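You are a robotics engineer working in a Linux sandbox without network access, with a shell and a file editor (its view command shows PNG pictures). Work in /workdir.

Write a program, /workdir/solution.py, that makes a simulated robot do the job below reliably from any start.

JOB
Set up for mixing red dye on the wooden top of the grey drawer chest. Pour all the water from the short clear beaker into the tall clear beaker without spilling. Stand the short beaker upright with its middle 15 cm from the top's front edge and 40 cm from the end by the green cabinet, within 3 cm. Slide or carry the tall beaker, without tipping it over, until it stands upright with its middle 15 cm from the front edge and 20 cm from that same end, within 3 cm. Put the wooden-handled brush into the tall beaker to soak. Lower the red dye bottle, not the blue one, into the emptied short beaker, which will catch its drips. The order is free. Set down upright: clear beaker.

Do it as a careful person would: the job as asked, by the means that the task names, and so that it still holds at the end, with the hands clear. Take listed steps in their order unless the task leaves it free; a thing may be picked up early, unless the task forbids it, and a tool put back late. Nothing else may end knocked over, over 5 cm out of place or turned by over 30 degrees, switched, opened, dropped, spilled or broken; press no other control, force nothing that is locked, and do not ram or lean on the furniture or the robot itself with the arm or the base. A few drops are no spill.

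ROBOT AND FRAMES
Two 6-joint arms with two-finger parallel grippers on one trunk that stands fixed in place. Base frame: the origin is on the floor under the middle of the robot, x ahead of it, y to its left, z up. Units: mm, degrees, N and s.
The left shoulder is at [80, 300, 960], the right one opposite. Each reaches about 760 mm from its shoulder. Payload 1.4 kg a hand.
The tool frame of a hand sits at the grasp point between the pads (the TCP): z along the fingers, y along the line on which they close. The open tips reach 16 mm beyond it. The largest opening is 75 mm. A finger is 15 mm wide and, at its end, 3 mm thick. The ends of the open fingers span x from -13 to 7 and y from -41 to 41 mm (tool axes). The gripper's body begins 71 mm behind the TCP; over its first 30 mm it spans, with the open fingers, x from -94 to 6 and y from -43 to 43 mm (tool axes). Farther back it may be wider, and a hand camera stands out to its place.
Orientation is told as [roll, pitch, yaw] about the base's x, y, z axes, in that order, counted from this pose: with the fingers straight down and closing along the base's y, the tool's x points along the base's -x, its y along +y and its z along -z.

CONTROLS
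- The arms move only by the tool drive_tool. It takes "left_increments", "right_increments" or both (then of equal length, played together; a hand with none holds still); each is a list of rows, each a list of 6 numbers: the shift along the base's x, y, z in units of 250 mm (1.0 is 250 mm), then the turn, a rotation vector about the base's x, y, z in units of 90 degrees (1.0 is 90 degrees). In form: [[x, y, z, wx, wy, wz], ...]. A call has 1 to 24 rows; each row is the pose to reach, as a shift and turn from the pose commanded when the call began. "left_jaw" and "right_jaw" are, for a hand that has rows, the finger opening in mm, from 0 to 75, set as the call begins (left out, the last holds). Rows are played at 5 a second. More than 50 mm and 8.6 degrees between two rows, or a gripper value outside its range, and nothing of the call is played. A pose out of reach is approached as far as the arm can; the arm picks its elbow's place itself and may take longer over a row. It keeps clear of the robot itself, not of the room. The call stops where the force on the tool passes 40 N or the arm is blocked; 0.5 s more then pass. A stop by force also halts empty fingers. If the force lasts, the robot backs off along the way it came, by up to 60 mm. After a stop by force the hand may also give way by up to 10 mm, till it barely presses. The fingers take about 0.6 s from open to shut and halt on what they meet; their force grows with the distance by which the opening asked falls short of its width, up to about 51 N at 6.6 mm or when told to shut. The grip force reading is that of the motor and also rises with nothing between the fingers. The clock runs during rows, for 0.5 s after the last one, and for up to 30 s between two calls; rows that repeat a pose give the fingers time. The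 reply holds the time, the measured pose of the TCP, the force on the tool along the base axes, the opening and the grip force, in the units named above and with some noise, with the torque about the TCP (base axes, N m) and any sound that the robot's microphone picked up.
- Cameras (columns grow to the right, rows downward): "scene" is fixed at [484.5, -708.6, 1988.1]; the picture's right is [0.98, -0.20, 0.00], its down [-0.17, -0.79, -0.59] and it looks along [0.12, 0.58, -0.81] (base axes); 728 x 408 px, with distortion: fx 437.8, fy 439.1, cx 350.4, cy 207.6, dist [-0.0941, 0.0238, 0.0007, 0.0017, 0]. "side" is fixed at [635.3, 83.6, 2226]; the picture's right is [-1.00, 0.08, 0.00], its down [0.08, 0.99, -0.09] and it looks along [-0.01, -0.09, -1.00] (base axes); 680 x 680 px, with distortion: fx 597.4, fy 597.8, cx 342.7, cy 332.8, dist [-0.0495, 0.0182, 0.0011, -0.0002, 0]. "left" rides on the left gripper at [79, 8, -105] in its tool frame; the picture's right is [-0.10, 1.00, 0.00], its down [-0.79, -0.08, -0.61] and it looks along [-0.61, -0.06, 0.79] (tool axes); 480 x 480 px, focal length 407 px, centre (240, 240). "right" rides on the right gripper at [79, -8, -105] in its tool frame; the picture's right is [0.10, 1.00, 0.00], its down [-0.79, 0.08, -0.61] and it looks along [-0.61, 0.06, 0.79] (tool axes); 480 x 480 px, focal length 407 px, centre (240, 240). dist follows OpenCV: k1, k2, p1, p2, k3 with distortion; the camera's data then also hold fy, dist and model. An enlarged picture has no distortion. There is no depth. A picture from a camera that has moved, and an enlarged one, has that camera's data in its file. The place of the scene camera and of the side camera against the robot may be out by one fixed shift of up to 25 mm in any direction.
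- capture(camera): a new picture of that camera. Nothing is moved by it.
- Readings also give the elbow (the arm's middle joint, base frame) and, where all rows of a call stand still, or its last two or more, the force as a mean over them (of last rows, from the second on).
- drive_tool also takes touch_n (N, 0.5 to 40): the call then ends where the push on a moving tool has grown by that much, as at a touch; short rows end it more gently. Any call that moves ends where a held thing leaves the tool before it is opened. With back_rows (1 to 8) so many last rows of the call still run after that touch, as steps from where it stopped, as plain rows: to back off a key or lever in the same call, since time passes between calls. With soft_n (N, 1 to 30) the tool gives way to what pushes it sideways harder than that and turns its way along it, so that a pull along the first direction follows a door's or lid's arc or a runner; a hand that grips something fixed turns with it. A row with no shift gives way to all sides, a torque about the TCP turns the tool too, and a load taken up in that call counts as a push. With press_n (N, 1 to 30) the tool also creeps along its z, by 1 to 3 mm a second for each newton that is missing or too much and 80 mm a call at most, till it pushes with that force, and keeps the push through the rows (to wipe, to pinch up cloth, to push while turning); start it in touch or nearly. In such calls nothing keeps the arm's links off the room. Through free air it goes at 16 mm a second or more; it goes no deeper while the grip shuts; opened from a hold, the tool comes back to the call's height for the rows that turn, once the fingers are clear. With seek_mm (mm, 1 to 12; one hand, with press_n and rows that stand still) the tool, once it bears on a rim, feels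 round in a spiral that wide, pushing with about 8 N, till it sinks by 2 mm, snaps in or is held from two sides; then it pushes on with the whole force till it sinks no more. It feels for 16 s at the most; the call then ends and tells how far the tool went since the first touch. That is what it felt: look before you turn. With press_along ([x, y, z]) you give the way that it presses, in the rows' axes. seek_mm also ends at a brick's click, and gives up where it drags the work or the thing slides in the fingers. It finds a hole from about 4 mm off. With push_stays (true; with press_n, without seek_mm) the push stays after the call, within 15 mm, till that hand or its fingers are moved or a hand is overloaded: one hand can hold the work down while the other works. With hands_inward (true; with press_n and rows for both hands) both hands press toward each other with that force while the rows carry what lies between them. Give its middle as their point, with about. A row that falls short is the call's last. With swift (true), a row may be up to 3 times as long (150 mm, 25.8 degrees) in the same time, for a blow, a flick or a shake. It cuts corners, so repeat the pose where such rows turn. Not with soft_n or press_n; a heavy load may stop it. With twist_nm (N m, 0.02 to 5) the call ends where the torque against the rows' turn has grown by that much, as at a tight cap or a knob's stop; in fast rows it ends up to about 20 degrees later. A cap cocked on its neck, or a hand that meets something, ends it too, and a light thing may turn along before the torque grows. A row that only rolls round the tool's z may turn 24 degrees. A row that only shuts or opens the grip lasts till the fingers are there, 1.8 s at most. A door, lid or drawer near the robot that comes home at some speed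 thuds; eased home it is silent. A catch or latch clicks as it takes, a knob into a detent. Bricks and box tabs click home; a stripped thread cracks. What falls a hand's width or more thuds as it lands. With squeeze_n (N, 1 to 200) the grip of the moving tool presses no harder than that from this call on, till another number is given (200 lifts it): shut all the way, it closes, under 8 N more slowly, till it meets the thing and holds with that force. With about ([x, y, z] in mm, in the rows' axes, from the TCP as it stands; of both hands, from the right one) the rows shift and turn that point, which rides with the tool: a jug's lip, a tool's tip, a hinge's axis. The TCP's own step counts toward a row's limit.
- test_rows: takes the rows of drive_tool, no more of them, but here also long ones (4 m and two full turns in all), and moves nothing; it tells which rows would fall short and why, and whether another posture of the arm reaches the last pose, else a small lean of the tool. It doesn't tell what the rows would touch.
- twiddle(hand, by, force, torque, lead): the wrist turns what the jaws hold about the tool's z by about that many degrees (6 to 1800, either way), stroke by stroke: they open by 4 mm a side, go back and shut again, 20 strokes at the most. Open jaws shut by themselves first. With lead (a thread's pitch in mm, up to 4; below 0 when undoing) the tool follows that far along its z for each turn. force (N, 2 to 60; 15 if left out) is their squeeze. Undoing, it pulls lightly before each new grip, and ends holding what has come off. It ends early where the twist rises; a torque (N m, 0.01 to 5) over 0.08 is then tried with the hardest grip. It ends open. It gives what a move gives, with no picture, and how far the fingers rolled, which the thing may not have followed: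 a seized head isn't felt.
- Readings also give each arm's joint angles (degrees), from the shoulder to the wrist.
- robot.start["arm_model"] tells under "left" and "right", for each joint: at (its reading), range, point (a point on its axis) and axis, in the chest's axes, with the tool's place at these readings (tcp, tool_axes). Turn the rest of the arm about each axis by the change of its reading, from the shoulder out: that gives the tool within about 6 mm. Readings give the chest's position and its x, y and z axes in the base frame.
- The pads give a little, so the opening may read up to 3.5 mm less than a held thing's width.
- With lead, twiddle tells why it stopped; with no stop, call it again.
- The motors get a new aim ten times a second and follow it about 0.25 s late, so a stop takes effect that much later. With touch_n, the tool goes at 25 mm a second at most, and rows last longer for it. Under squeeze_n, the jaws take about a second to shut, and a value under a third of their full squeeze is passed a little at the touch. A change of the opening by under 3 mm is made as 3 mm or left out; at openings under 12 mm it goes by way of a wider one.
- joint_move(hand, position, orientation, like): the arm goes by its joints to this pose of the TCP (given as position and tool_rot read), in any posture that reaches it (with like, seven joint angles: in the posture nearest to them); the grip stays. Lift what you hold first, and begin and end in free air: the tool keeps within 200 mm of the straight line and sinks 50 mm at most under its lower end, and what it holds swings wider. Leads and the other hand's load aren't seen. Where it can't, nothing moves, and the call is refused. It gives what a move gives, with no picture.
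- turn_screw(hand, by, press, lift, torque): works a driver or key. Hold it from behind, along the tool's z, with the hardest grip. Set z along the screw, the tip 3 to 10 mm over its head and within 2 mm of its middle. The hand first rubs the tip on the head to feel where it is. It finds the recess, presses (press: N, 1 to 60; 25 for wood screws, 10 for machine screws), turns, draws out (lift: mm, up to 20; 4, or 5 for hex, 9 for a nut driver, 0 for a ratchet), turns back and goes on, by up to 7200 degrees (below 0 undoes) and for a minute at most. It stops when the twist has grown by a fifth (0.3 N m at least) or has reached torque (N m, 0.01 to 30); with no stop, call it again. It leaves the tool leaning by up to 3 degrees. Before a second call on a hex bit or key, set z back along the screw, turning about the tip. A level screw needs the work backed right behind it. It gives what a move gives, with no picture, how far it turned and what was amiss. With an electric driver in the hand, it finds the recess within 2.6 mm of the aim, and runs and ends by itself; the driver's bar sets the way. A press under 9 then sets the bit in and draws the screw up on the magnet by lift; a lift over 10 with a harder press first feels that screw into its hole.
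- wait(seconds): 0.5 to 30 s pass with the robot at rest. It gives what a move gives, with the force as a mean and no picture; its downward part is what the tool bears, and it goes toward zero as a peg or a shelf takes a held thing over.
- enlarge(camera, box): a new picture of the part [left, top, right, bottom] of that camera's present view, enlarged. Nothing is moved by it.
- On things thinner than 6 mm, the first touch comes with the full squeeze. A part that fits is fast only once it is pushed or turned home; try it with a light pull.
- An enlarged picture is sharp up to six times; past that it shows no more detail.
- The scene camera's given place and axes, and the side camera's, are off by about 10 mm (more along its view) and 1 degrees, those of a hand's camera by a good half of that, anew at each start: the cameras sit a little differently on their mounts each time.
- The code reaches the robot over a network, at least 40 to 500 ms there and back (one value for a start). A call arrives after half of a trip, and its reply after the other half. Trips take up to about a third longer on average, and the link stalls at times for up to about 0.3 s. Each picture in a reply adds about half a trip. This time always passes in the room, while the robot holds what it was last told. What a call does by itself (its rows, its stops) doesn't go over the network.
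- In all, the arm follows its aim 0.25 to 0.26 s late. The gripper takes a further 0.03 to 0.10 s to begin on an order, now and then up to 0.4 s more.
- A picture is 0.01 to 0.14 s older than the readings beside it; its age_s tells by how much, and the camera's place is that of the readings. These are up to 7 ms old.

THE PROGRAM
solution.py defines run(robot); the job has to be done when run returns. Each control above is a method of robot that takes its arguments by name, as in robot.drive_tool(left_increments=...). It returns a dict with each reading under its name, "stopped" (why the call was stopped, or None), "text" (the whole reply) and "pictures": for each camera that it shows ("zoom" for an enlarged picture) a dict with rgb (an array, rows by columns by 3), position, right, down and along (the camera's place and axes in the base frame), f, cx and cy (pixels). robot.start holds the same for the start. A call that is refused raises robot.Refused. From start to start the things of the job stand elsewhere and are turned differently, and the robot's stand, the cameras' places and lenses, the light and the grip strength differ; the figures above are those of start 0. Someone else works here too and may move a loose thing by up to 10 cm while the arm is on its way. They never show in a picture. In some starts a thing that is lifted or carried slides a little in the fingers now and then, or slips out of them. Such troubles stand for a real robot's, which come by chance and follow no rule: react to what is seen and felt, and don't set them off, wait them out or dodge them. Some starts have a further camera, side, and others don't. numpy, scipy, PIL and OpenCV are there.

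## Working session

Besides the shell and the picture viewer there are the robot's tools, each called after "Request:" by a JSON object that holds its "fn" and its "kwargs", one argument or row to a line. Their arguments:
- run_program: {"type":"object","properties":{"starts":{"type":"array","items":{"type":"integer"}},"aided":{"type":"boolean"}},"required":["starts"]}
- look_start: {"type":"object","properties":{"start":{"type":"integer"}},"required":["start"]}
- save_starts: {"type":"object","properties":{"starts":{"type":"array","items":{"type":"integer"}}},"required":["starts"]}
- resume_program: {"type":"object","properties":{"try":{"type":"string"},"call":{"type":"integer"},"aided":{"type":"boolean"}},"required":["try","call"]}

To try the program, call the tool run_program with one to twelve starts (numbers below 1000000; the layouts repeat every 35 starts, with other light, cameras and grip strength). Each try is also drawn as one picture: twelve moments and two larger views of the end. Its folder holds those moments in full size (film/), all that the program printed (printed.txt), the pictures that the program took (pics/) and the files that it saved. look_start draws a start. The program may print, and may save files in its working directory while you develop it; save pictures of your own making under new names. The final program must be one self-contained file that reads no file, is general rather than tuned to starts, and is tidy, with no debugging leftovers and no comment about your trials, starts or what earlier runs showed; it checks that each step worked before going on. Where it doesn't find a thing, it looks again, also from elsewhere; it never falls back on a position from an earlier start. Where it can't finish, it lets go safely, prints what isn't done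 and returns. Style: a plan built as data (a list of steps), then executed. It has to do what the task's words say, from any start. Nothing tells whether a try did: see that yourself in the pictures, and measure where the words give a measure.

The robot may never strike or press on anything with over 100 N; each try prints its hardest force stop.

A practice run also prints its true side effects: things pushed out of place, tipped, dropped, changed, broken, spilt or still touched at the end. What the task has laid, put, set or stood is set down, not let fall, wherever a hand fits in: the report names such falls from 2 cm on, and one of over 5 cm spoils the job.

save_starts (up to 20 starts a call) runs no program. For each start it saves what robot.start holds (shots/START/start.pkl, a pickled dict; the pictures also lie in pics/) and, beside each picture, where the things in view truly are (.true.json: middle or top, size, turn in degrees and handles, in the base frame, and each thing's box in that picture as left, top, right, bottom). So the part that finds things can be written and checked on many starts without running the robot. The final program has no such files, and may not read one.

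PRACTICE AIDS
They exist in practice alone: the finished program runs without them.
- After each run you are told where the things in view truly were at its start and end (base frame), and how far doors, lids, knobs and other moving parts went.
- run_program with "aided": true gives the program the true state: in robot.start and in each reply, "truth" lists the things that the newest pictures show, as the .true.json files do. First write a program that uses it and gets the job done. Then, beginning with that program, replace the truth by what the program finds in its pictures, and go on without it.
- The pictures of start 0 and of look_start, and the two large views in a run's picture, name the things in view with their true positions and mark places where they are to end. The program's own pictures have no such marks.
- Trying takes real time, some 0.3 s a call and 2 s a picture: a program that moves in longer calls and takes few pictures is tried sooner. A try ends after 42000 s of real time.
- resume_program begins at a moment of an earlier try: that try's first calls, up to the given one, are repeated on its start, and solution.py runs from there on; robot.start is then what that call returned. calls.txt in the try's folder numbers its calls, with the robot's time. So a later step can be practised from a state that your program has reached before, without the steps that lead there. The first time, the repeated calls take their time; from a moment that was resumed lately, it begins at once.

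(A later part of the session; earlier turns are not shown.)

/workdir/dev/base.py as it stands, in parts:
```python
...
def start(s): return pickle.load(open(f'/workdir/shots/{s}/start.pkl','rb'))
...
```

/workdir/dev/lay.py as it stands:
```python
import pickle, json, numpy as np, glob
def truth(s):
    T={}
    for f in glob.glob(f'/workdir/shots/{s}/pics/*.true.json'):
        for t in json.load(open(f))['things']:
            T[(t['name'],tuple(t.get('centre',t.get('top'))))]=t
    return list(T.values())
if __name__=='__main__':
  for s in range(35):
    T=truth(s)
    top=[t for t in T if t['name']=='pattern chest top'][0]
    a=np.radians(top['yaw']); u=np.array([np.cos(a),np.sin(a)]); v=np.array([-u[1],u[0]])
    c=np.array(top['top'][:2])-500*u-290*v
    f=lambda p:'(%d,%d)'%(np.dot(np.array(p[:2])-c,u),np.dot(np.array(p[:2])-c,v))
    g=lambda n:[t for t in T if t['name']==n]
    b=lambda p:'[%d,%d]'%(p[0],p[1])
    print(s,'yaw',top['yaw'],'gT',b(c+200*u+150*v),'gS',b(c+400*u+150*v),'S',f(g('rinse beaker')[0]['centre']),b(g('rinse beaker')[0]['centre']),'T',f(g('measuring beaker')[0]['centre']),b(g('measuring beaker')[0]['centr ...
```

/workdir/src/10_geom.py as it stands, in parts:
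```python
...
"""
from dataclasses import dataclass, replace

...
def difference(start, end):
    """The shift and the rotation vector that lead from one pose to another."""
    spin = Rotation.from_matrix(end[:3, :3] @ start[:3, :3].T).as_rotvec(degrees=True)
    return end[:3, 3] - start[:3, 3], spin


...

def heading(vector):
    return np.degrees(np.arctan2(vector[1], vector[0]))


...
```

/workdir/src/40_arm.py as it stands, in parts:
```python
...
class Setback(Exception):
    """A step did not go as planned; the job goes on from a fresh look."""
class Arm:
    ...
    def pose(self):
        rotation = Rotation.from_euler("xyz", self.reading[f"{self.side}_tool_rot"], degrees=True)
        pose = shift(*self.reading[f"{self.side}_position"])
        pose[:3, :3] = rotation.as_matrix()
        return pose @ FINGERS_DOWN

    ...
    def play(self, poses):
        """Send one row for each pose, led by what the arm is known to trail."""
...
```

```bash
cd /workdir; cat src/40_arm.py src/60_job.py; cat dev/log.py dev/mk.sh
```

```text
# ------------------------------------------------------------------------------ moving

class Setback(Exception):
    """A step did not go as planned; the job goes on from a fresh look."""


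class Arm:
    """One arm. Its joints are soft, so the command is kept apart from the reading."""

    def __init__(self, robot, side):
        self.robot, self.side = robot, side
        self.reading = robot.start
        self.command = self.pose
        self.jaw = self.width
        self.lead = np.zeros(6)
        self.load = None  # what it holds: (name, the thing's pose in the tool frame)
        self.way_out = None  # while the fingers are round a thing: the pose to back off to

    @property
    def aim(self):
        """The pose last aimed at."""
        return moved(self.command, -self.lead[:3], -self.lead[3:])

    @property
    def pose(self):
        rotation = Rotation.from_euler("xyz", self.reading[f"{self.side}_tool_rot"], degrees=True)
        pose = shift(*self.reading[f"{self.side}_position"])
        pose[:3, :3] = rotation.as_matrix()
        return pose @ FINGERS_DOWN

    @property
    def width(self):
        return self.reading[f"{self.side}_gripper_width"]

    def play(self, poses):
        """Send one row for each pose, led by what the arm is known to trail."""
        for first in range(0, len(poses), 24):
            aims = [moved(pose, self.lead[:3], self.lead[3:]) for pose in poses[first:first + 24]]
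            rows = [(np.concatenate(difference(self.command, aim)) / np.repeat((250, 90), 3)).tolist()
                    for aim in aims]
            self.reading = self.robot.drive_tool(
                **{f"{self.side}_increments": rows, f"{self.side}_jaw": self.jaw})
            self.command = aims[-1]
            if self.reading["stopped"] or "out of reach" in self.reading["text"]:
                self.command, self.lead = self.pose, np.zeros(6)
                raise Setback(f"the {self.side} arm stopped short: "
                              f"{self.reading['stopped'] or 'out of reach'}")

    def follow(self, waypoints, step=30.0, turn_step=6.5):
        """Go through the waypoints from the pose last aimed at, easing in and out."""
        fine = along([self.aim, *waypoints], step / 8, turn_step / 8)
        done, chosen = 0, []
        while done < len(fine):
            left = len(fine) - done
            done += min(8, 3 + done // 2, max(2, left // 2), left)
            chosen.append(fine[done - 1])
        self.play(chosen)

    def adapt(self, share=1.0):
        """Lead the command by that share of what the reading still trails."""
        most = np.repeat((45, 9), 3)
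        change = share * np.concatenate(difference(self.pose, self.aim))
        lead = np.clip(self.lead + np.clip(change, -most * 0.7, most * 0.7), -most, most)
        aim, self.lead = self.aim, lead
        self.play([aim] * 2)

    def settle(self, tolerance=2.0):
        """Lead the command until the reading lies at the aim."""
        for _ in range(4):
            offset, spin = difference(self.pose, self.aim)
            if np.linalg.norm(offset) < tolerance and np.linalg.norm(spin) < 1.5:
                return
            self.adapt()

    def go(self, target, step=15.0, tolerance=2.0):
        self.follow([target], step)
        self.settle(tolerance)

    def tare(self):
        """Count the lead from here, so that it tells what a load adds."""
        self.command, self.lead = self.aim, np.zeros(6)

    def unload(self, target):
        """Sink to a target while the lead is taken away, so that the top takes the load.
        Then stop pressing: aim where the hand is."""
        self.lead = np.zeros(6)
        self.follow([target], 6.0, 1.5)
        self.follow([self.pose])

    def set_jaw(self, opening):
        self.jaw = opening
        self.play([self.aim] * 5)


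# ---------------------------------------------------------------------------- the work

HELD_WIDTHS = {TALL: (2.5, 17), SHORT: (2.5, 17), RED: (19, 32), BRUSH: (11, 23)}
SURE = {TALL: 0.42, SHORT: 0.42, RED: 0.3, BLUE: 0.25, BRUSH: 0.3}
POUR_STAGES = (15, 30, 45, 60, 75, 90, 104)

# Other places for the hands, which uncover the top or look down on it.
VANTAGES = [{side: shift(x, np.sign(shoulder[1]) * y, z) @ turn("z", np.sign(shoulder[1]) * yaw)
             @ turn("y", -pitch) @ FINGERS_DOWN for side, shoulder in SHOULDERS.items()}
            for x, y, z, yaw, pitch in ((215, 450, 1200, 45, 55), (300, 230, 1190, -15, 25))]


def box_corners(low, high):
    return np.stack(np.meshgrid(*zip(low, high)), -1).reshape(-1, 3)


class Job:
    def __init__(self, robot):
        self.robot = robot
        self.arms = {side: Arm(robot, side) for side in SHOULDERS}
        self.eyes = Eyes(robot, self.arms)
        self.scene = None

    # Looking

    def wake(self):
        """Raise the hands to rest, and learn how their cameras sit."""
        for side, arm in self.arms.items():
            arm.jaw, views = 75.0, []
            for pose in (moved(arm.pose, UP * max(1030 - arm.pose[2, 3], 5)), REST[side]):
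                arm.follow([pose])
                views.append(self.eyes.finger_view(arm))
            self.eyes.tie_to_fingers(arm, views)

    def views_of_top(self):
        corners = box_corners((-50, -60, 0), (*TOP_SIZE, 160))
        return self.eyes.fixed_views(transform(self.scene.top, corners))

    def survey(self, views, names):
        """Search the views for these things. Gives the names of those not found."""
        missing = []
        for name in names:
            sighting = search(views, self.scene, name)
            if sighting.match > SURE[name] and sighting.in_sight > 0.4:
                self.scene.things[name] = sighting.pose
            elif not (name in self.scene.things and self.scene.container_of(name)):
                missing.append(name)
        return missing

    def take_stock(self):
        """Find the top and all things, with the hands at rest or, if need be, elsewhere."""
        missing = list(PROFILES)
        for vantage in [None, *VANTAGES]:
            for side, pose in (vantage or {}).items():
                arm = self.arms[side]
                arm.follow([moved(arm.aim, UP * (1190 - arm.aim[2, 3])), pose])
            if self.scene is None:
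                top = self.eyes.tie_to_top()
                self.scene = None if top is None else Scene(top, {}, doubt=20.0)
            if self.scene:
                missing = self.survey(self.views_of_top(), missing)
                if missing and vantage:
                    for arm in self.arms.values():
                        missing = self.survey([self.eyes.hand_view(arm)], missing)
            if not missing:
                break
        if vantage:
            for side, arm in self.arms.items():
                arm.follow([moved(REST[side], 150 * UP), REST[side]])
        missing = [name for name in missing if name != BLUE]
        if missing:
            raise Setback("not found: " + ", ".join(missing))

    def confirm(self, views, load=None):
        """Check that what these views show of the things stands where it stood."""
        for name, pose in self.scene.without(load).things.items():
            if self.scene.container_of(name):
                continue
            sighting = fit(views, SHAPES[name], pose, (5, 5, 0, 0, 0, 0), 3.0)
            if sighting.in_sight > 0.5:
                if sighting.match < 0.6 * SURE[name]:
                    raise Setback(f"the {name} is no longer where it stood")
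                self.scene = self.scene.with_thing(name, sighting.pose)

    def realign(self, offset):
        """Shift all that the fixed cameras tell, so that it agrees with the arm at work."""
        change = shift(offset[0], offset[1], 0.0)
        self.eyes.shift_all(change)
        self.scene = replace(self.scene.shifted(change), doubt=0.0)
        return change

    def sight(self, arm, name, guess, spread):
        """A thing's pose as the hand's camera sees it, within about spread of the guess."""
        turns = np.full(3, 0.8 + spread / 12) * (1, 1, 1 + 2 * (name == BRUSH))
        sighting = fit([self.eyes.hand_view(arm)], SHAPES[name], guess,
                       (spread, spread, min(spread, 7), *turns), 2 + spread / 4)
        if sighting.match < 0.8 * SURE[name] or sighting.in_sight < 0.12:
            raise Setback(f"the hand's camera does not see the {name} where it stood")
        return sighting.pose

    def check_hold(self, arm):
        """Check that the load is still held, and see how it now lies in the fingers."""
        name, held = arm.load
        if not HELD_WIDTHS[name][0] < arm.width < HELD_WIDTHS[name][1]:
            raise Setback(f"the {name} is not in the fingers")
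        sighting = fit([self.eyes.hand_view(arm)], SHAPES[name], arm.pose @ held,
                       (4, 4, 4, 4, 4, 4), 5.0, pivot=arm.pose[:3, 3])
        if sighting.match > 0.8 * SURE[name]:
            arm.load = name, inverse(arm.pose) @ sighting.pose

    def check_load(self, arm):
        """See with the fixed cameras where the load truly hangs among the other things."""
        self.check_hold(arm)
        name, held = arm.load
        pose = arm.pose @ held
        corners = box_corners(pose[:3, 3] * (1, 1, 0) + (-150, -150, TOP_HEIGHT),
                              pose[:3, 3] + (150, 150, HEIGHT[name]))
        views = self.eyes.fixed_views(corners)
        sighting = fit(views, SHAPES[name], pose, (9, 9, 3, 2, 2, 2), 4.0, pivot=arm.pose[:3, 3])
        axis = np.linspace(15, HEIGHT[name] - 15, 6)
        for view in views:
            view.hide(np.column_stack([transform(pose, np.outer(axis, UP)), radius_at(name, axis)]))
        self.confirm(views, name)
        if sighting.match > SURE[name] and sighting.in_sight > 0.3:
            change = self.realign((arm.pose - sighting.pose @ inverse(held))[:2, 3])
            arm.load = name, inverse(arm.pose) @ change @ sighting.pose

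    # Handling

    def travel(self, arm, target):
        name = arm.load[0] if arm.load else None
        way = route(arm.side, self.scene.without(name), arm.aim, target,
                    arm.width if name else arm.jaw, arm.load, upright=name not in (None, BRUSH))
        if way is None:
            raise Setback(f"the {arm.side} arm finds no free way")
        arm.follow(way[1:], 18.0 if name else 30.0)

    def choose(self, step, sides):
        way = choose_way(self.scene, step, sides)
        if way.cost >= IMPOSSIBLE or not is_ready(self.scene, step):
            raise Setback(f"no way to {step}")
        return way

    def pick(self, step):
        """Look at the thing, close in, grip and lift it. Gives the arm that holds it."""
        name = step.name
        way = self.choose(step, SHOULDERS)
        arm, container = self.arms[way.side], self.scene.container_of(name)
        arm.jaw = JAW[name]
        self.travel(arm, lookout(arm.side, self.scene, name, way.source @ way.grip))
        self.confirm(self.views_of_top())
        seen = self.sight(arm, name, self.scene.things[name], 10 + self.scene.doubt / 2)
        aim = [(0, 0, LOOK_AT[name])]
        self.realign((transform(seen, aim) - transform(self.scene.things[name], aim))[0])
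        way = self.choose(step, [arm.side])
        source = seen @ inverse(self.scene.things[name]) @ way.source
        self.travel(arm, hovering(name, source, way.grip))
        arm.settle()
        source = self.sight(arm, name, source, 4)
        arm.way_out = hovering(name, source, way.grip)
        arm.follow([arm.way_out, source @ way.grip], 8.0)
        arm.settle()
        arm.tare()
        arm.set_jaw(0.0)
        if not HELD_WIDTHS[name][0] < arm.width < HELD_WIDTHS[name][1]:
            raise Setback(f"the fingers missed the {name}")
        arm.load, arm.way_out = (name, inverse(way.grip)), None
        arm.go(moved(arm.aim, UP * lift_height(container)), 8.0, 4.0)
        self.check_hold(arm)
        return arm

    def pour(self, arm):
        """Tilt the short beaker over the tall one, stage by stage, until it has run dry."""
        def tools(tilts):
            return (pouring(self.scene.things[TALL], facing, hand, np.array(tilts, float))
                    @ inverse(arm.load[1]))

        grip = inverse(arm.load[1])
        cost = pour_costs(arm.side, self.scene, grip[None])[:, 0]
        if cost.min() >= IMPOSSIBLE:
            raise Setback("no way to pour with this grip")
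        facing, hand = SPINS[np.argmin(cost)], np.sign(grip[1, 3])
        self.travel(arm, tools(0))
        arm.settle(4.0)
        self.check_load(arm)
        reached = [0]
        try:
            for tilt in POUR_STAGES:
                arm.follow(tools([reached[-1], tilt]), 10.0, 4.0 if tilt <= 30 else 2.2)
                reached.append(tilt)
                arm.adapt(0.7)
                if tilt in (30, 45, 90):
                    self.check_hold(arm)
            self.robot.wait(seconds=3)
            self.check_hold(arm)
            if lean(arm.pose @ arm.load[1]) < 94:
                raise Setback("the short beaker did not tilt far enough to run dry")
            self.scene.poured = True
        finally:
            if arm.width > HELD_WIDTHS[SHORT][0]:
                arm.follow(tools(reached[::-1]), 18.0, 5.0)

    def put(self, arm, step):
        """Carry the load over its place, lower it, let go and back off."""
        def down(height):
            return shift(0.0, 0.0, height) @ step.place(self.scene) @ spin @ inverse(arm.load[1])

        name, place = step.name, step.place(self.scene)
        cost, poses = grip_costs(arm.side, self.scene, name, inverse(arm.load[1])[None], place,
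                                 step.container)
        if cost.min() >= IMPOSSIBLE:
            raise Setback(f"no way to {step} with this grip")
        spin, height = inverse(place) @ poses[np.argmin(cost)], lift_height(step.container)
        self.travel(arm, down(height + 10))
        arm.go(down(height), 6.0, 3.0)
        self.check_load(arm)
        arm.go(down(height - 4), 6.0)
        if step.container:
            arm.follow([down(height - 45)], 6.0)
            if (arm.pose - arm.aim)[2, 3] > 20:
                arm.follow([down(height + 10)], 8.0)
                raise Setback(f"the {name} met the rim of the {step.container}")
        arm.go(down(10.0), 8.0, 3.0)
        arm.unload(down(-7.0))
        grip = inverse(arm.load[1])
        self.scene = self.scene.with_thing(name, step.place(self.scene))
        arm.load, arm.way_out = None, hovering(name, arm.pose @ arm.load[1], grip)
        self.let_go(arm, JAW[name])

    def let_go(self, arm, opening):
        arm.set_jaw(opening)
        way_out, arm.way_out = arm.way_out, None
        arm.follow([way_out], 8.0)

    def park(self, arm):
        if np.linalg.norm((arm.aim - REST[arm.side])[:3, 3]) > 20:
            self.travel(arm, REST[arm.side])

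    def perform(self, step):
        """Do one step of the plan and check that it worked."""
        arm = self.pick(step)
        if step.pour:
            self.pour(arm)
        self.put(arm, step)
        self.park(arm)
        self.take_stock()
        if step.aside is None and step.name in [other.name for other in open_steps(self.scene)]:
            raise Setback(f"the {step.name} did not end at its place")

    def set_down(self, arm):
        """Put the load on the nearest free spot that suits the grip."""
        name, held = arm.load
        steps = [Step(name, aside=spot) for spot in free_spots(self.scene, name)]
        self.put(arm, min(steps, key=lambda step: (
            apart(step.place(self.scene), arm.pose @ held) / 10
            + grip_costs(arm.side, self.scene, name, inverse(held)[None],
                         step.place(self.scene), None)[0].min())))

    def recover(self):
        """Empty the hands safely and bring them to rest."""
        if self.scene is None:
            return
        for arm in self.arms.values():
            if arm.way_out is not None:
                self.let_go(arm, max(arm.jaw, 40.0))
            if arm.load and arm.width < HELD_WIDTHS[arm.load[0]][0]:
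                name, fallen = arm.load[0], arm.pose @ arm.load[1]
                self.scene.things[name] = (lying(*fallen[:2, 3], heading(fallen[:, 2]))
                                           if name == BRUSH else standing(*fallen[:2, 3]))
                arm.load = None
                arm.follow([moved(arm.aim, 40 * UP - 20 * arm.aim[:3, 2])], 12.0)
        held = [arm.load[0] for arm in self.arms.values() if arm.load]
        self.survey(self.views_of_top(), [name for name in PROFILES if name not in held])
        for arm in self.arms.values():
            if arm.load:
                self.set_down(arm)
            self.park(arm)


def run(robot):
    job = Job(robot)
    job.wake()
    troubled = False
    for _ in range(12):
        try:
            if troubled:
                job.recover()
            job.take_stock()
            plan = make_plan(job.scene)
            print("Plan:", "; ".join(map(str, plan)))
            for step in plan:
                job.perform(step)
            troubled = False
            if not plan or not open_steps(job.scene):
                break
        except (Setback, robot.Refused) as setback:
            print("Setback:", setback)
            troubled = True
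    print("Not done:", "; ".join(map(str, open_steps(job.scene))))


# ---- development logging
import pickle, sys, traceback
LOG=[]; CALLS=[0,0.0]; NO_SIDE=False
class _Proxy:
    def __init__(s,robot):
        s._r=robot; s.start=dict(robot.start); s.Refused=robot.Refused
        if NO_SIDE: s.start['pictures']={k:v for k,v in robot.start['pictures'].items() if k!='side'}
    def __getattr__(s,n):
        def call(**k):
            r=getattr(s._r,n)(**k); CALLS[0]+=1; CALLS[1]=r.get('clock',CALLS[1])
            for p in r.get('pictures',{}).values(): p['call']=CALLS[0]; p['cam']=k.get('camera'); p['truth']=r.get('truth')
            extra=[l for l in r['text'].split('\n') if not l.startswith(('left_','right_','chest','clock','left joints','right joints'))]
            if n=='drive_tool' and (r['stopped'] or extra): print('   !!',CALLS,r['stopped'],extra)
            return r
        return call
_vi=View.__init__
def _init(s,p): _vi(s,p); s.meta={k:v for k,v in p.items() if k!='rgb'}; s.hidden=[]
View.__init__=_init
_vh=View.hide
def _hide(s,sp): _vh(s,sp); s.hidden.append(sp)
View.hide=_hide
_fit=fit
def fit(views,shape,guess,spread,blur,seeds=None,pivot=None):
    r=_fit(views,shape,guess,spread,blur,seeds,pivot); f=sys._getframe(1); who=f.f_code.co_name
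    name=([n for n,s in SHAPES.items() if s is shape] or ['top' if shape is SLAB else 'fingers'])[0]
    LOG.append(dict(who=who,name=name,views=[(v.meta,v.pose.copy(),list(v.hidden)) for v in views],guess=guess,spread=spread,blur=blur,pivot=pivot,pose=r.pose,match=r.match,share=r.in_sight,t=CALLS[1],top=JOB[0].scene.top if JOB and JOB[0].scene else None))
    d=np.concatenate(difference(guess,r.pose)); d[:3]=transform(r.pose,[shape.middle])[0]-transform(guess,[shape.middle])[0]
    if who in('search','confirm'): print('      %d %s %s %.2f/%.2f d%.0f'%(len(LOG)-1,who,name[:5],r.match,r.in_sight,np.hypot(*d[:2])))
    else: print('    %d %s %s m %.2f/%.2f'%(len(LOG)-1,who,name,r.match,r.in_sight),d.round(1).tolist())
    return r
JOB=[]
def _wrap(cls,n,say):
    old=getattr(cls,n)
    def new(s,*a,**k):
        r=old(s,*a,**k); say(s,r,*a); return r
    setattr(cls,n,new)
def _arm(tag): return lambda s,r,*a: print('  %s %s t%.0f c%d'%(tag,s.side,CALLS[1],CALLS[0]),s.pose[:3,3].round().astype(int).tolist(),'err',np.concatenate(difference(s.aim,s.pose)).round().astype(int).tolist(),'lead',s.lead.round().astype(int).tolist(),'w',s.width)
for _n in ('settle','unload','set_jaw'): _wrap(Arm,_n,_arm(_n))
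_wrap(Job,'__init__',lambda s,r,*a:JOB.append(s))
_wrap(Job,'choose',lambda s,r,st,sides:print('== %s: %s pitch %.0f cost %.0f'%(st,r.side,lean(r.grip@FINGERS_DOWN),r.cost)))
_wrap(Job,'realign',lambda s,r,o:print('  realign',np.round(o[:2],1)))
_wrap(Job,'check_hold',lambda s,r,a:print('  hold: lean %.1f w %.1f tcp in thing'%(lean(a.pose@a.load[1]),a.width),inverse(a.load[1])[:3,3].round(1),'err',np.concatenate(difference(a.aim,a.pose)).round().astype(int).tolist()))
_run=run
def run(robot):
    try: _run(_Proxy(robot))
    except Exception: traceback.print_exc(file=sys.stdout)
    finally: pickle.dump(LOG,open('log.pkl','wb'))
    sc=JOB[0].scene
    if sc: print('END',{n[:5]:(inverse(sc.top)@p)[:2,3].round().tolist() for n,p in sc.things.items()},CALLS)
#!/bin/bash
cd /workdir; cat src/[0-9]*.py "$@" > solution.py
```

```bash
cd /workdir; python3 - <<'E'
import re
p='src/40_arm.py'; s=open(p).read()
old=s[s.index('        most = np.repeat((45, 9), 3)'):s.index('    def settle')]
new='''        offset, spin = difference(self.pose, self.aim)
        lead = self.lead + share * np.concatenate([limited(offset, 35.0), limited(spin, 7.0)])
        aim, self.lead = self.aim, np.concatenate([limited(lead[:3], 55.0), limited(lead[3:], 10.0)])
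        self.play([aim] * 2)

'''
s=s.replace(old,new); open(p,'w').write(s)
p='src/10_geom.py'; s=open(p).read()
s=s.replace('''def heading(vector):''','''def limited(vector, most):
    return vector * most / max(np.linalg.norm(vector), most)


def heading(vector):''')
open(p,'w').write(s)
E
dev/mk.sh dev/log.py; python3 -c "import solution"
```

```text
(no output)
```

Request:
{"fn": "run_program", "kwargs": {
  "starts": [14]
}}

```text
start 14: the program ran to its end; ended at 1 s after 1 calls; force stops 0; side effects: none; picture: runs/009_start14/film.png
truly, at the start (base frame, mm): rinse beaker middle [581.0, 190.0, 970.0], turned 91.0 degrees; measuring beaker middle [598.0, 66.0, 995.0], turned 5.0 degrees; pattern chest top top [663.0, 98.0, 920.0], turned -90.0 degrees; cement brush middle [374.0, 160.0, 928.0], turned -101.0 degrees; dye bottle middle [689.0, 310.0, 985.0], turned -1.0 degrees; counter pattern middle [511.0, -285.0, 921.0], turned -90.0 degrees; pattern chest size thirty-five drawer middle [555.0, 98.0, 799.0], slid to 0.0 (shut 0.0, open 437.0)
truly, at the end (base frame, mm): rinse beaker middle [581.0, 190.0, 970.0], turned 91.0 degrees; measuring beaker middle [598.0, 66.0, 995.0], turned 5.0 degrees; pattern chest top top [663.0, 98.0, 920.0], turned -90.0 degrees; cement brush middle [374.0, 160.0, 928.0], turned -101.0 degrees; dye bottle middle [689.0, 310.0, 985.0], turned -1.0 degrees; counter pattern middle [511.0, -285.0, 921.0], turned -90.0 degrees; pattern chest size thirty-five drawer middle [555.0, 98.0, 799.0], slid to 0.0 (shut 0.0, open 437.0)
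truly, parts that move: pattern chest size thirty-five drawer slides from 0 (shut) to 437 (open) mm: 0 at the start, 0 to 0 on the way, 0 at the end
   !! [1, 0.9] None ['left hand out of reach, approached as far as the arm can: row 1 (row 1: joint 4 at its end (1 is at the shoulder); short by 4.0 mm and 0.0 degrees)']
Traceback (most recent call last):
  File "solution.py", line 1420, in run
    try: _run(_Proxy(robot))
         ~~~~^^^^^^^^^^^^^^^
  File "solution.py", line 1356, in run
    job.wake()
    ~~~~~~~~^^
  File "solution.py", line 1105, in wake
    arm.follow([pose])
    ~~~~~~~~~~^^^^^^^^
  File "solution.py", line 1038, in follow
    self.play(chosen)
    ~~~~~~~~~^^^^^^^^
  File "solution.py", line 1027, in play
    raise Setback(f"the {self.side} arm stopped short: "
<run_path>.Setback: the left arm stopped short: out of reach
```

```bash
cd /workdir; grep -n "limited" src/*.py | head; cat dev/base.py; cd dev; export OMP_NUM_THREADS=1 OPENBLAS_NUM_THREADS=1; python3 - <<'E'
from base import *
for s in range(0,40,3):
    st=start(s)
    print(s,[ (st[f'{k}_position'],np.round(st[f'{k}_tool_rot']).tolist()) for k in ('left','right')])
E
grep -rh "out of reach" ../runs/*/printed.txt | head
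```

```text
src/10_geom.py:111:def limited(vector, most):
src/40_arm.py:64:        lead = self.lead + share * np.concatenate([limited(offset, 35.0), limited(spin, 7.0)])
src/40_arm.py:65:        aim, self.lead = self.aim, np.concatenate([limited(lead[:3], 55.0), limited(lead[3:], 10.0)])
from scipy import ndimage, optimize
import sys,glob,json,pickle,time
sys.path.insert(0,'/workdir/dev')
from lay import truth
exec(''.join(open(f).read() for f in sorted(glob.glob('/workdir/src/[0-9]*.py'))))
BLUEPOS={}
def scene_from_truth(T,blue=None):
    top=[t for t in T if t['name']=='pattern chest top'][0]
    TOP=shift(*top['top'])@turn('z',top['yaw'])@shift(-530.,-320.,0.)
    g=lambda n:[t for t in T if t['name']==n]
    th={TALL:standing(*g('measuring beaker')[0]['centre'][:2]),SHORT:standing(*g('rinse beaker')[0]['centre'][:2])}
    d=g('dye bottle'); th[RED]=standing(*d[0]['centre'][:2])
    if len(d)>1: th[BLUE]=standing(*d[1]['centre'][:2])
    elif blue is not None: th[BLUE]=standing(*blue)
    b=g('cement brush')[0]; a=np.radians(b['yaw'])
    th[BRUSH]=lying(b['centre'][0]+94*np.cos(a),b['centre'][1]+94*np.sin(a),b['yaw']+180)
    return Scene(TOP,th)
def start(s): return pickle.load(open(f'/workdir/shots/{s}/start.pkl','rb'))
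def draw(img,view,shape,pose,col=(0,255,0),s=1):
    eye=transform(inverse(pose),[view.pose[:3,3]])
    m,r,i,shown,tint=shape.outline(eye)
    a=view.pixels(transform(pose[None],m-r*.3))[0][0]; b=view.pixels(transform(pose[None],m+r*.3))[0][0]
    shown=np.broadcast_to(shown,(1,len(a)))[0]
    for p,q,k in zip(a,b,shown):
        if k and np.abs(p).max()<5000: cv2.line(img,tuple(((p+.5)*s*16-8).astype(int).tolist()),tuple(((q+.5)*s*16-8).astype(int).tolist()),col,1,cv2.LINE_AA,4)
def bgr(pic):
    rgb=pic['rgb']
    if 'dist' in pic:
        K=lambda fy:np.array([[pic['f'],0,pic['cx']],[0,fy,pic['cy']],[0,0,1]])
        rgb=cv2.undistort(rgb,K(pic['fy']),np.array(pic['dist']),None,K(pic['f']))
    return np.ascontiguousarray(rgb[...,::-1])
0 [([306.0, 299.2, 1033.2], [-0.0, -0.0, -0.0]), ([236.6, -462.7, 1034.5], [-0.0, 0.0, -0.0])]
3 [([305.3, 302.6, 1032.7], [0.0, 0.0, -0.0]), ([237.4, -461.0, 1034.3], [0.0, -0.0, -0.0])]
6 [([237.9, 461.4, 1034.2], [0.0, -0.0, 0.0]), ([306.3, -302.1, 884.0], [-0.0, -0.0, -0.0])]
9 [([236.9, 463.2, 1034.4], [1.0, 0.0, 0.0]), ([395.9, -298.9, 884.0], [0.0, 0.0, 0.0])]
12 [([305.3, 302.5, 884.7], [0.0, 0.0, 0.0]), ([307.0, -299.5, 884.3], [0.0, -0.0, 0.0])]
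15 [([306.0, 301.9, 1032.3], [0.0, -0.0, 0.0]), ([237.1, -463.0, 1034.6], [-1.0, 0.0, -0.0])]
18 [([237.9, 461.7, 1034.4], [0.0, -0.0, 0.0]), ([292.9, -376.7, 884.4], [-0.0, -0.0, -0.0])]
21 [([305.2, 299.7, 1033.4], [-1.0, -0.0, 0.0]), ([237.8, -461.8, 1034.1], [0.0, -0.0, -0.0])]
24 [([305.1, 300.3, 1032.8], [-0.0, 0.0, 0.0]), ([236.5, -463.1, 1034.2], [-1.0, 0.0, -0.0])]
27 [([298.5, 246.4, 884.5], [0.0, 0.0, 0.0]), ([300.2, -246.2, 884.1], [-0.0, -0.0, 0.0])]
30 [([236.5, 463.0, 1034.3], [0.0, 0.0, 0.0]), ([299.7, -246.0, 883.8], [-0.0, -0.0, 0.0])]
33 [([305.9, 297.5, 1032.6], [-0.0, -0.0, -1.0]), ([236.6, -461.9, 1034.0], [-0.0, 0.0, -0.0])]
36 [([307.0, 301.1, 884.7], [0.0, -0.0, -0.0]), ([306.0, -302.5, 883.9], [-0.0, -0.0, 0.0])]
39 [([298.2, 243.9, 884.8], [-0.0, 0.0, -0.0]), ([306.8, -302.0, 884.0], [-0.0, -0.0, 0.0])]
left hand out of reach, approached as far as the arm can: row 1 (row 1: joint 4 at its end (1 is at the shoulder); short by 24.0 mm and 0.0 degrees)
chest axes: [[1.0, 0.0, 0.0], [0.0, 1.0, 0.0], [0.0, 0.0, 1.0]] ['stopped', 'text', 'clock', 'left_position', 'left_tool_rot', 'left_force', 'left_wrist_torque', 'left_gripper_width', 'left_grasp_force', 'left_joint angles', 'left_elbow', 'left hand out of reach, approached as far as the arm can', 'right_position', 'right_tool_rot', 'right_force', 'right_wrist_torque', 'right_gripper_width', 'right_grasp_force', 'right_joint angles', 'right_elbow', "left joints allow a turn about the tool's z of", 'chest position', 'chest axes', 'truth', 'pictures'] []
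brush t 53.0 [385.8, 195.9, 994.0] [9.1, 9.6, -52.2] F [1.0, 0.5, -0.6] w 50.2 0.0  ['left hand out of reach, approached as far as the arm can: row 1 (row 1: joint 4 at its end (1 is at the shoulder); short by 13.0 mm and 5.0 degrees)']
brush t 55.0 [377.8, 180.2, 988.8] [8.9, 11.2, -56.4] F [0.4, -0.3, 1.4] w 50.2 0.3  ['left hand out of reach, approached as far as the arm can: row 1 (row 1: joint 4 at its end (1 is at the shoulder); short by 9.0 mm and 3.0 degrees)']
   !! [1, 0.9] None ['left hand out of reach, approached as far as the arm can: row 1 (row 1: joint 4 at its end (1 is at the shoulder); short by 4.0 mm and 0.0 degrees)']
                  f"{self.reading['stopped'] or 'out of reach'}")
<run_path>.Setback: the left arm stopped short: out of reach
```

```bash
cd /workdir; cat dev/t_rest.py; python3 - <<'E'
p='src/40_arm.py'; s=open(p).read()
old=s[s.index('            if self.reading["stopped"] or'):s.index('    def follow')]
new='''            shortfalls = re.findall(r"short by ([\\d.]+) mm", self.reading["text"])
            if self.reading["stopped"] or any(float(mm) > 15 for mm in shortfalls):
                self.command, self.lead = self.pose, np.zeros(6)
                raise Setback(f"the {self.side} arm stopped short: "
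                              f"{self.reading['stopped'] or 'out of reach'}")

'''
s=s.replace(old,new); open(p,'w').write(s)
p='src/10_geom.py'; s=open(p).read()
s=s.replace('from dataclasses import','import re\nfrom dataclasses import'); open(p,'w').write(s)
p='src/60_job.py'; s=open(p).read()
s=s.replace("UP * max(1030 - arm.pose[2, 3], 5))","UP * max(1020 - arm.pose[2, 3], 0))"); open(p,'w').write(s)
E
dev/mk.sh dev/log.py; python3 -c "import solution"
```

```text
from base import *
for s in range(40):
    st=start(s); sc=scene_from_truth(truth(s)); line='%2d'%s
    class R: start=st
    g=sc.with_thing(TALL,sc.spot(200,150)).with_thing(SHORT,sc.spot(400,150))
    for side in SHOULDERS:
        S=np.r_[HAND_SPHERES,finger_spheres(75)]; p=Arm(R,side).pose
        W=along([p,moved(p,UP*max(0,1020-p[2,3])),REST[side]],10,5)
        L=transform(inverse(sc.top),transform(p,S[:,:3])); out=np.hypot(np.maximum(np.maximum(-L[:,0],L[:,0]-1060),0),np.maximum(-L[:,1],0))-S[:,3]
        low=out[L[:,2]-S[:,3]<0]
        line+=' | %s %s edge %4.0f way %4.0f rest %4.0f goal %4.0f'%(side[0],p[:3,3].astype(int),low.min() if len(low) else 999,sc.without(BRUSH).gap(side,transform(W,S[:,:3]),S[:,3],False).min(),sc.without(BRUSH).gap(side,transform(W[-1:],S[:,:3]),S[:,3],False)[0],g.without(BRUSH).gap(side,transform(W[-1:],S[:,:3]),S[:,3],False)[0])
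    b=inverse(sc.top)@sc.things[BRUSH]
    print(line,'brush',b[:2,3].astype(int),int(heading(b[:,2])))
```

Request:
{"fn": "run_program", "kwargs": {
  "starts": [14],
  "aided": true
}}

```text
start 14: the program ran to its end; ended at 356 s after 173 calls; force stops 0; side effects: none; picture: runs/010_start14/film.png
truly, at the start (base frame, mm): rinse beaker middle [581.0, 190.0, 970.0], turned 91.0 degrees; measuring beaker middle [598.0, 66.0, 995.0], turned 5.0 degrees; pattern chest top top [663.0, 98.0, 920.0], turned -90.0 degrees; cement brush middle [374.0, 160.0, 928.0], turned -101.0 degrees; dye bottle middle [689.0, 310.0, 985.0], turned -1.0 degrees; counter pattern middle [511.0, -285.0, 921.0], turned -90.0 degrees; pattern chest size thirty-five drawer middle [555.0, 98.0, 799.0], slid to 0.0 (shut 0.0, open 437.0)
truly, at the end (base frame, mm): rinse beaker middle [500.0, 226.0, 970.0], turned 101.0 degrees; measuring beaker middle [492.0, 430.0, 995.0], turned 47.0 degrees; pattern chest top top [663.0, 98.0, 920.0], turned -90.0 degrees; cement brush middle [515.0, 434.0, 1017.0], turned -160.0 degrees; dye bottle middle [501.0, 224.0, 989.0], turned -4.0 degrees; counter pattern middle [511.0, -285.0, 921.0], turned -90.0 degrees; pattern chest size thirty-five drawer middle [555.0, 98.0, 799.0], slid to 0.0 (shut 0.0, open 437.0)
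truly, parts that move: pattern chest size thirty-five drawer slides from 0 (shut) to 437 (open) mm: 0 at the start, 0 to 0 on the way, 0 at the end; pattern chest size thirty-six drawer slides from 0 (shut) to 437 (open) mm: 0 at the start, 0 to 0 on the way, 0 at the end; pattern chest size thirty-seven drawer slides from 0 (shut) to 437 (open) mm: 0 at the start, 0 to 0 on the way, 0 at the end
] err [0, 0, 0, 0, 0, 0] lead [0, 0, 0, 0, 0, 0] w 16.8
  set_jaw left t286 c138 [492, 425, 1088] err [0, 0, 0, 0, 0, 0] lead [0, 0, 0, 0, 0, 0] w 43.8
      84 search tall  0.57/2.00 d1
      85 search short 0.70/2.00 d2
      86 search red b 0.48/2.00 d1
      87 search blue  0.49/2.00 d0
      88 search brush 0.30/2.00 d279
== put the red bottle into the short beaker: left pitch 65 cost 13
      89 confirm tall  0.57/0.91 d3
      90 confirm short 0.70/2.00 d0
      91 confirm red b 0.47/2.00 d0
      92 confirm blue  0.49/2.00 d0
    93 sight red bottle m 0.89/0.75 [2.3, 5.3, -4.9, 0.8, -0.2, 0.8]
  realign [2.2 4.8]
== put the red bottle into the short beaker: left pitch 65 cost 13
  settle left t310 c148 [663, 316, 1044] err [0, -1, 1, 0, 0, 0] lead [2, 2, -7, 0, 1, 0] w 56.0
    94 sight red bottle m 0.87/0.62 [-3.1, -1.5, 3.7, -0.5, -0.2, -0.2]
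  settle left t313 c150 [689, 313, 1042] err [0, 2, 1, 0, 0, 0] lead [2, 2, -7, 0, 1, 0] w 56.0
  set_jaw left t315 c151 [690, 312, 1041] err [0, 1, 0, 0, 0, 0] lead [0, 0, 0, 0, 0, 0] w 25.0
  settle left t321 c155 [691, 312, 1075] err [1, 1, -1, 0, 0, 0] lead [2, -3, 35, 0, -6, 0] w 25.0
    95 check_hold red bottle m 0.84/0.50 [-0.1, -1.1, 0.7, -1.1, -0.5, 1.4]
  hold: lean 1.2 w 25.0 tcp in thing [ -3.4   0.2 121.7] err [1, 1, -1, 0, 0, 0]
  settle left t330 c159 [504, 228, 1155] err [0, -1, 0, 0, 0, 0] lead [1, -1, 26, -1, -5, 0] w 25.0
    96 check_hold red bottle m 0.84/0.53 [-0.5, -0.1, 0.1, -0.4, 0.8, 1.2]
  hold: lean 0.9 w 25.0 tcp in thing [ -3.7  -0.  121.6] err [0, -1, 0, 0, 0, 0]
    97 check_load red bottle m 0.37/1.44 [4.4, 4.1, -2.6, -0.4, 1.1, -0.0]
      98 confirm tall  0.41/1.38 d4
      99 confirm short 0.64/1.60 d1
      100 confirm blue  0.57/1.15 d3
  realign [-5.5 -4.5]
  settle left t336 c163 [498, 224, 1154] err [0, 1, 0, 0, 0, 0] lead [1, -1, 26, -1, -5, 0] w 24.8
  settle left t343 c166 [496, 224, 1059] err [-3, 1, 1, 0, 0, 0] lead [4, -2, 23, 0, -5, 0] w 24.8
  unload left t346 c168 [498, 224, 1044] err [0, 0, 0, 0, 0, 0] lead [0, 0, 0, 0, 0, 0] w 24.8
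  set_jaw left t348 c169 [498, 224, 1044] err [0, 0, 0, 0, 0, 0] lead [0, 0, 0, 0, 0, 0] w 56.0
      101 search tall  0.58/2.00 d2
      102 search short 0.47/2.00 d0
      103 search red b 0.44/2.00 d1
      104 search blue  0.49/2.00 d3
      105 search brush 0.29/2.00 d278
Not done: 
END {'tall ': [197.0, 149.0], 'short': [402.0, 157.0], 'red b': [403.0, 158.0], 'blue ': [173.0, 432.0], 'brush': [197.0, 146.0]} [173, 355.3]
```

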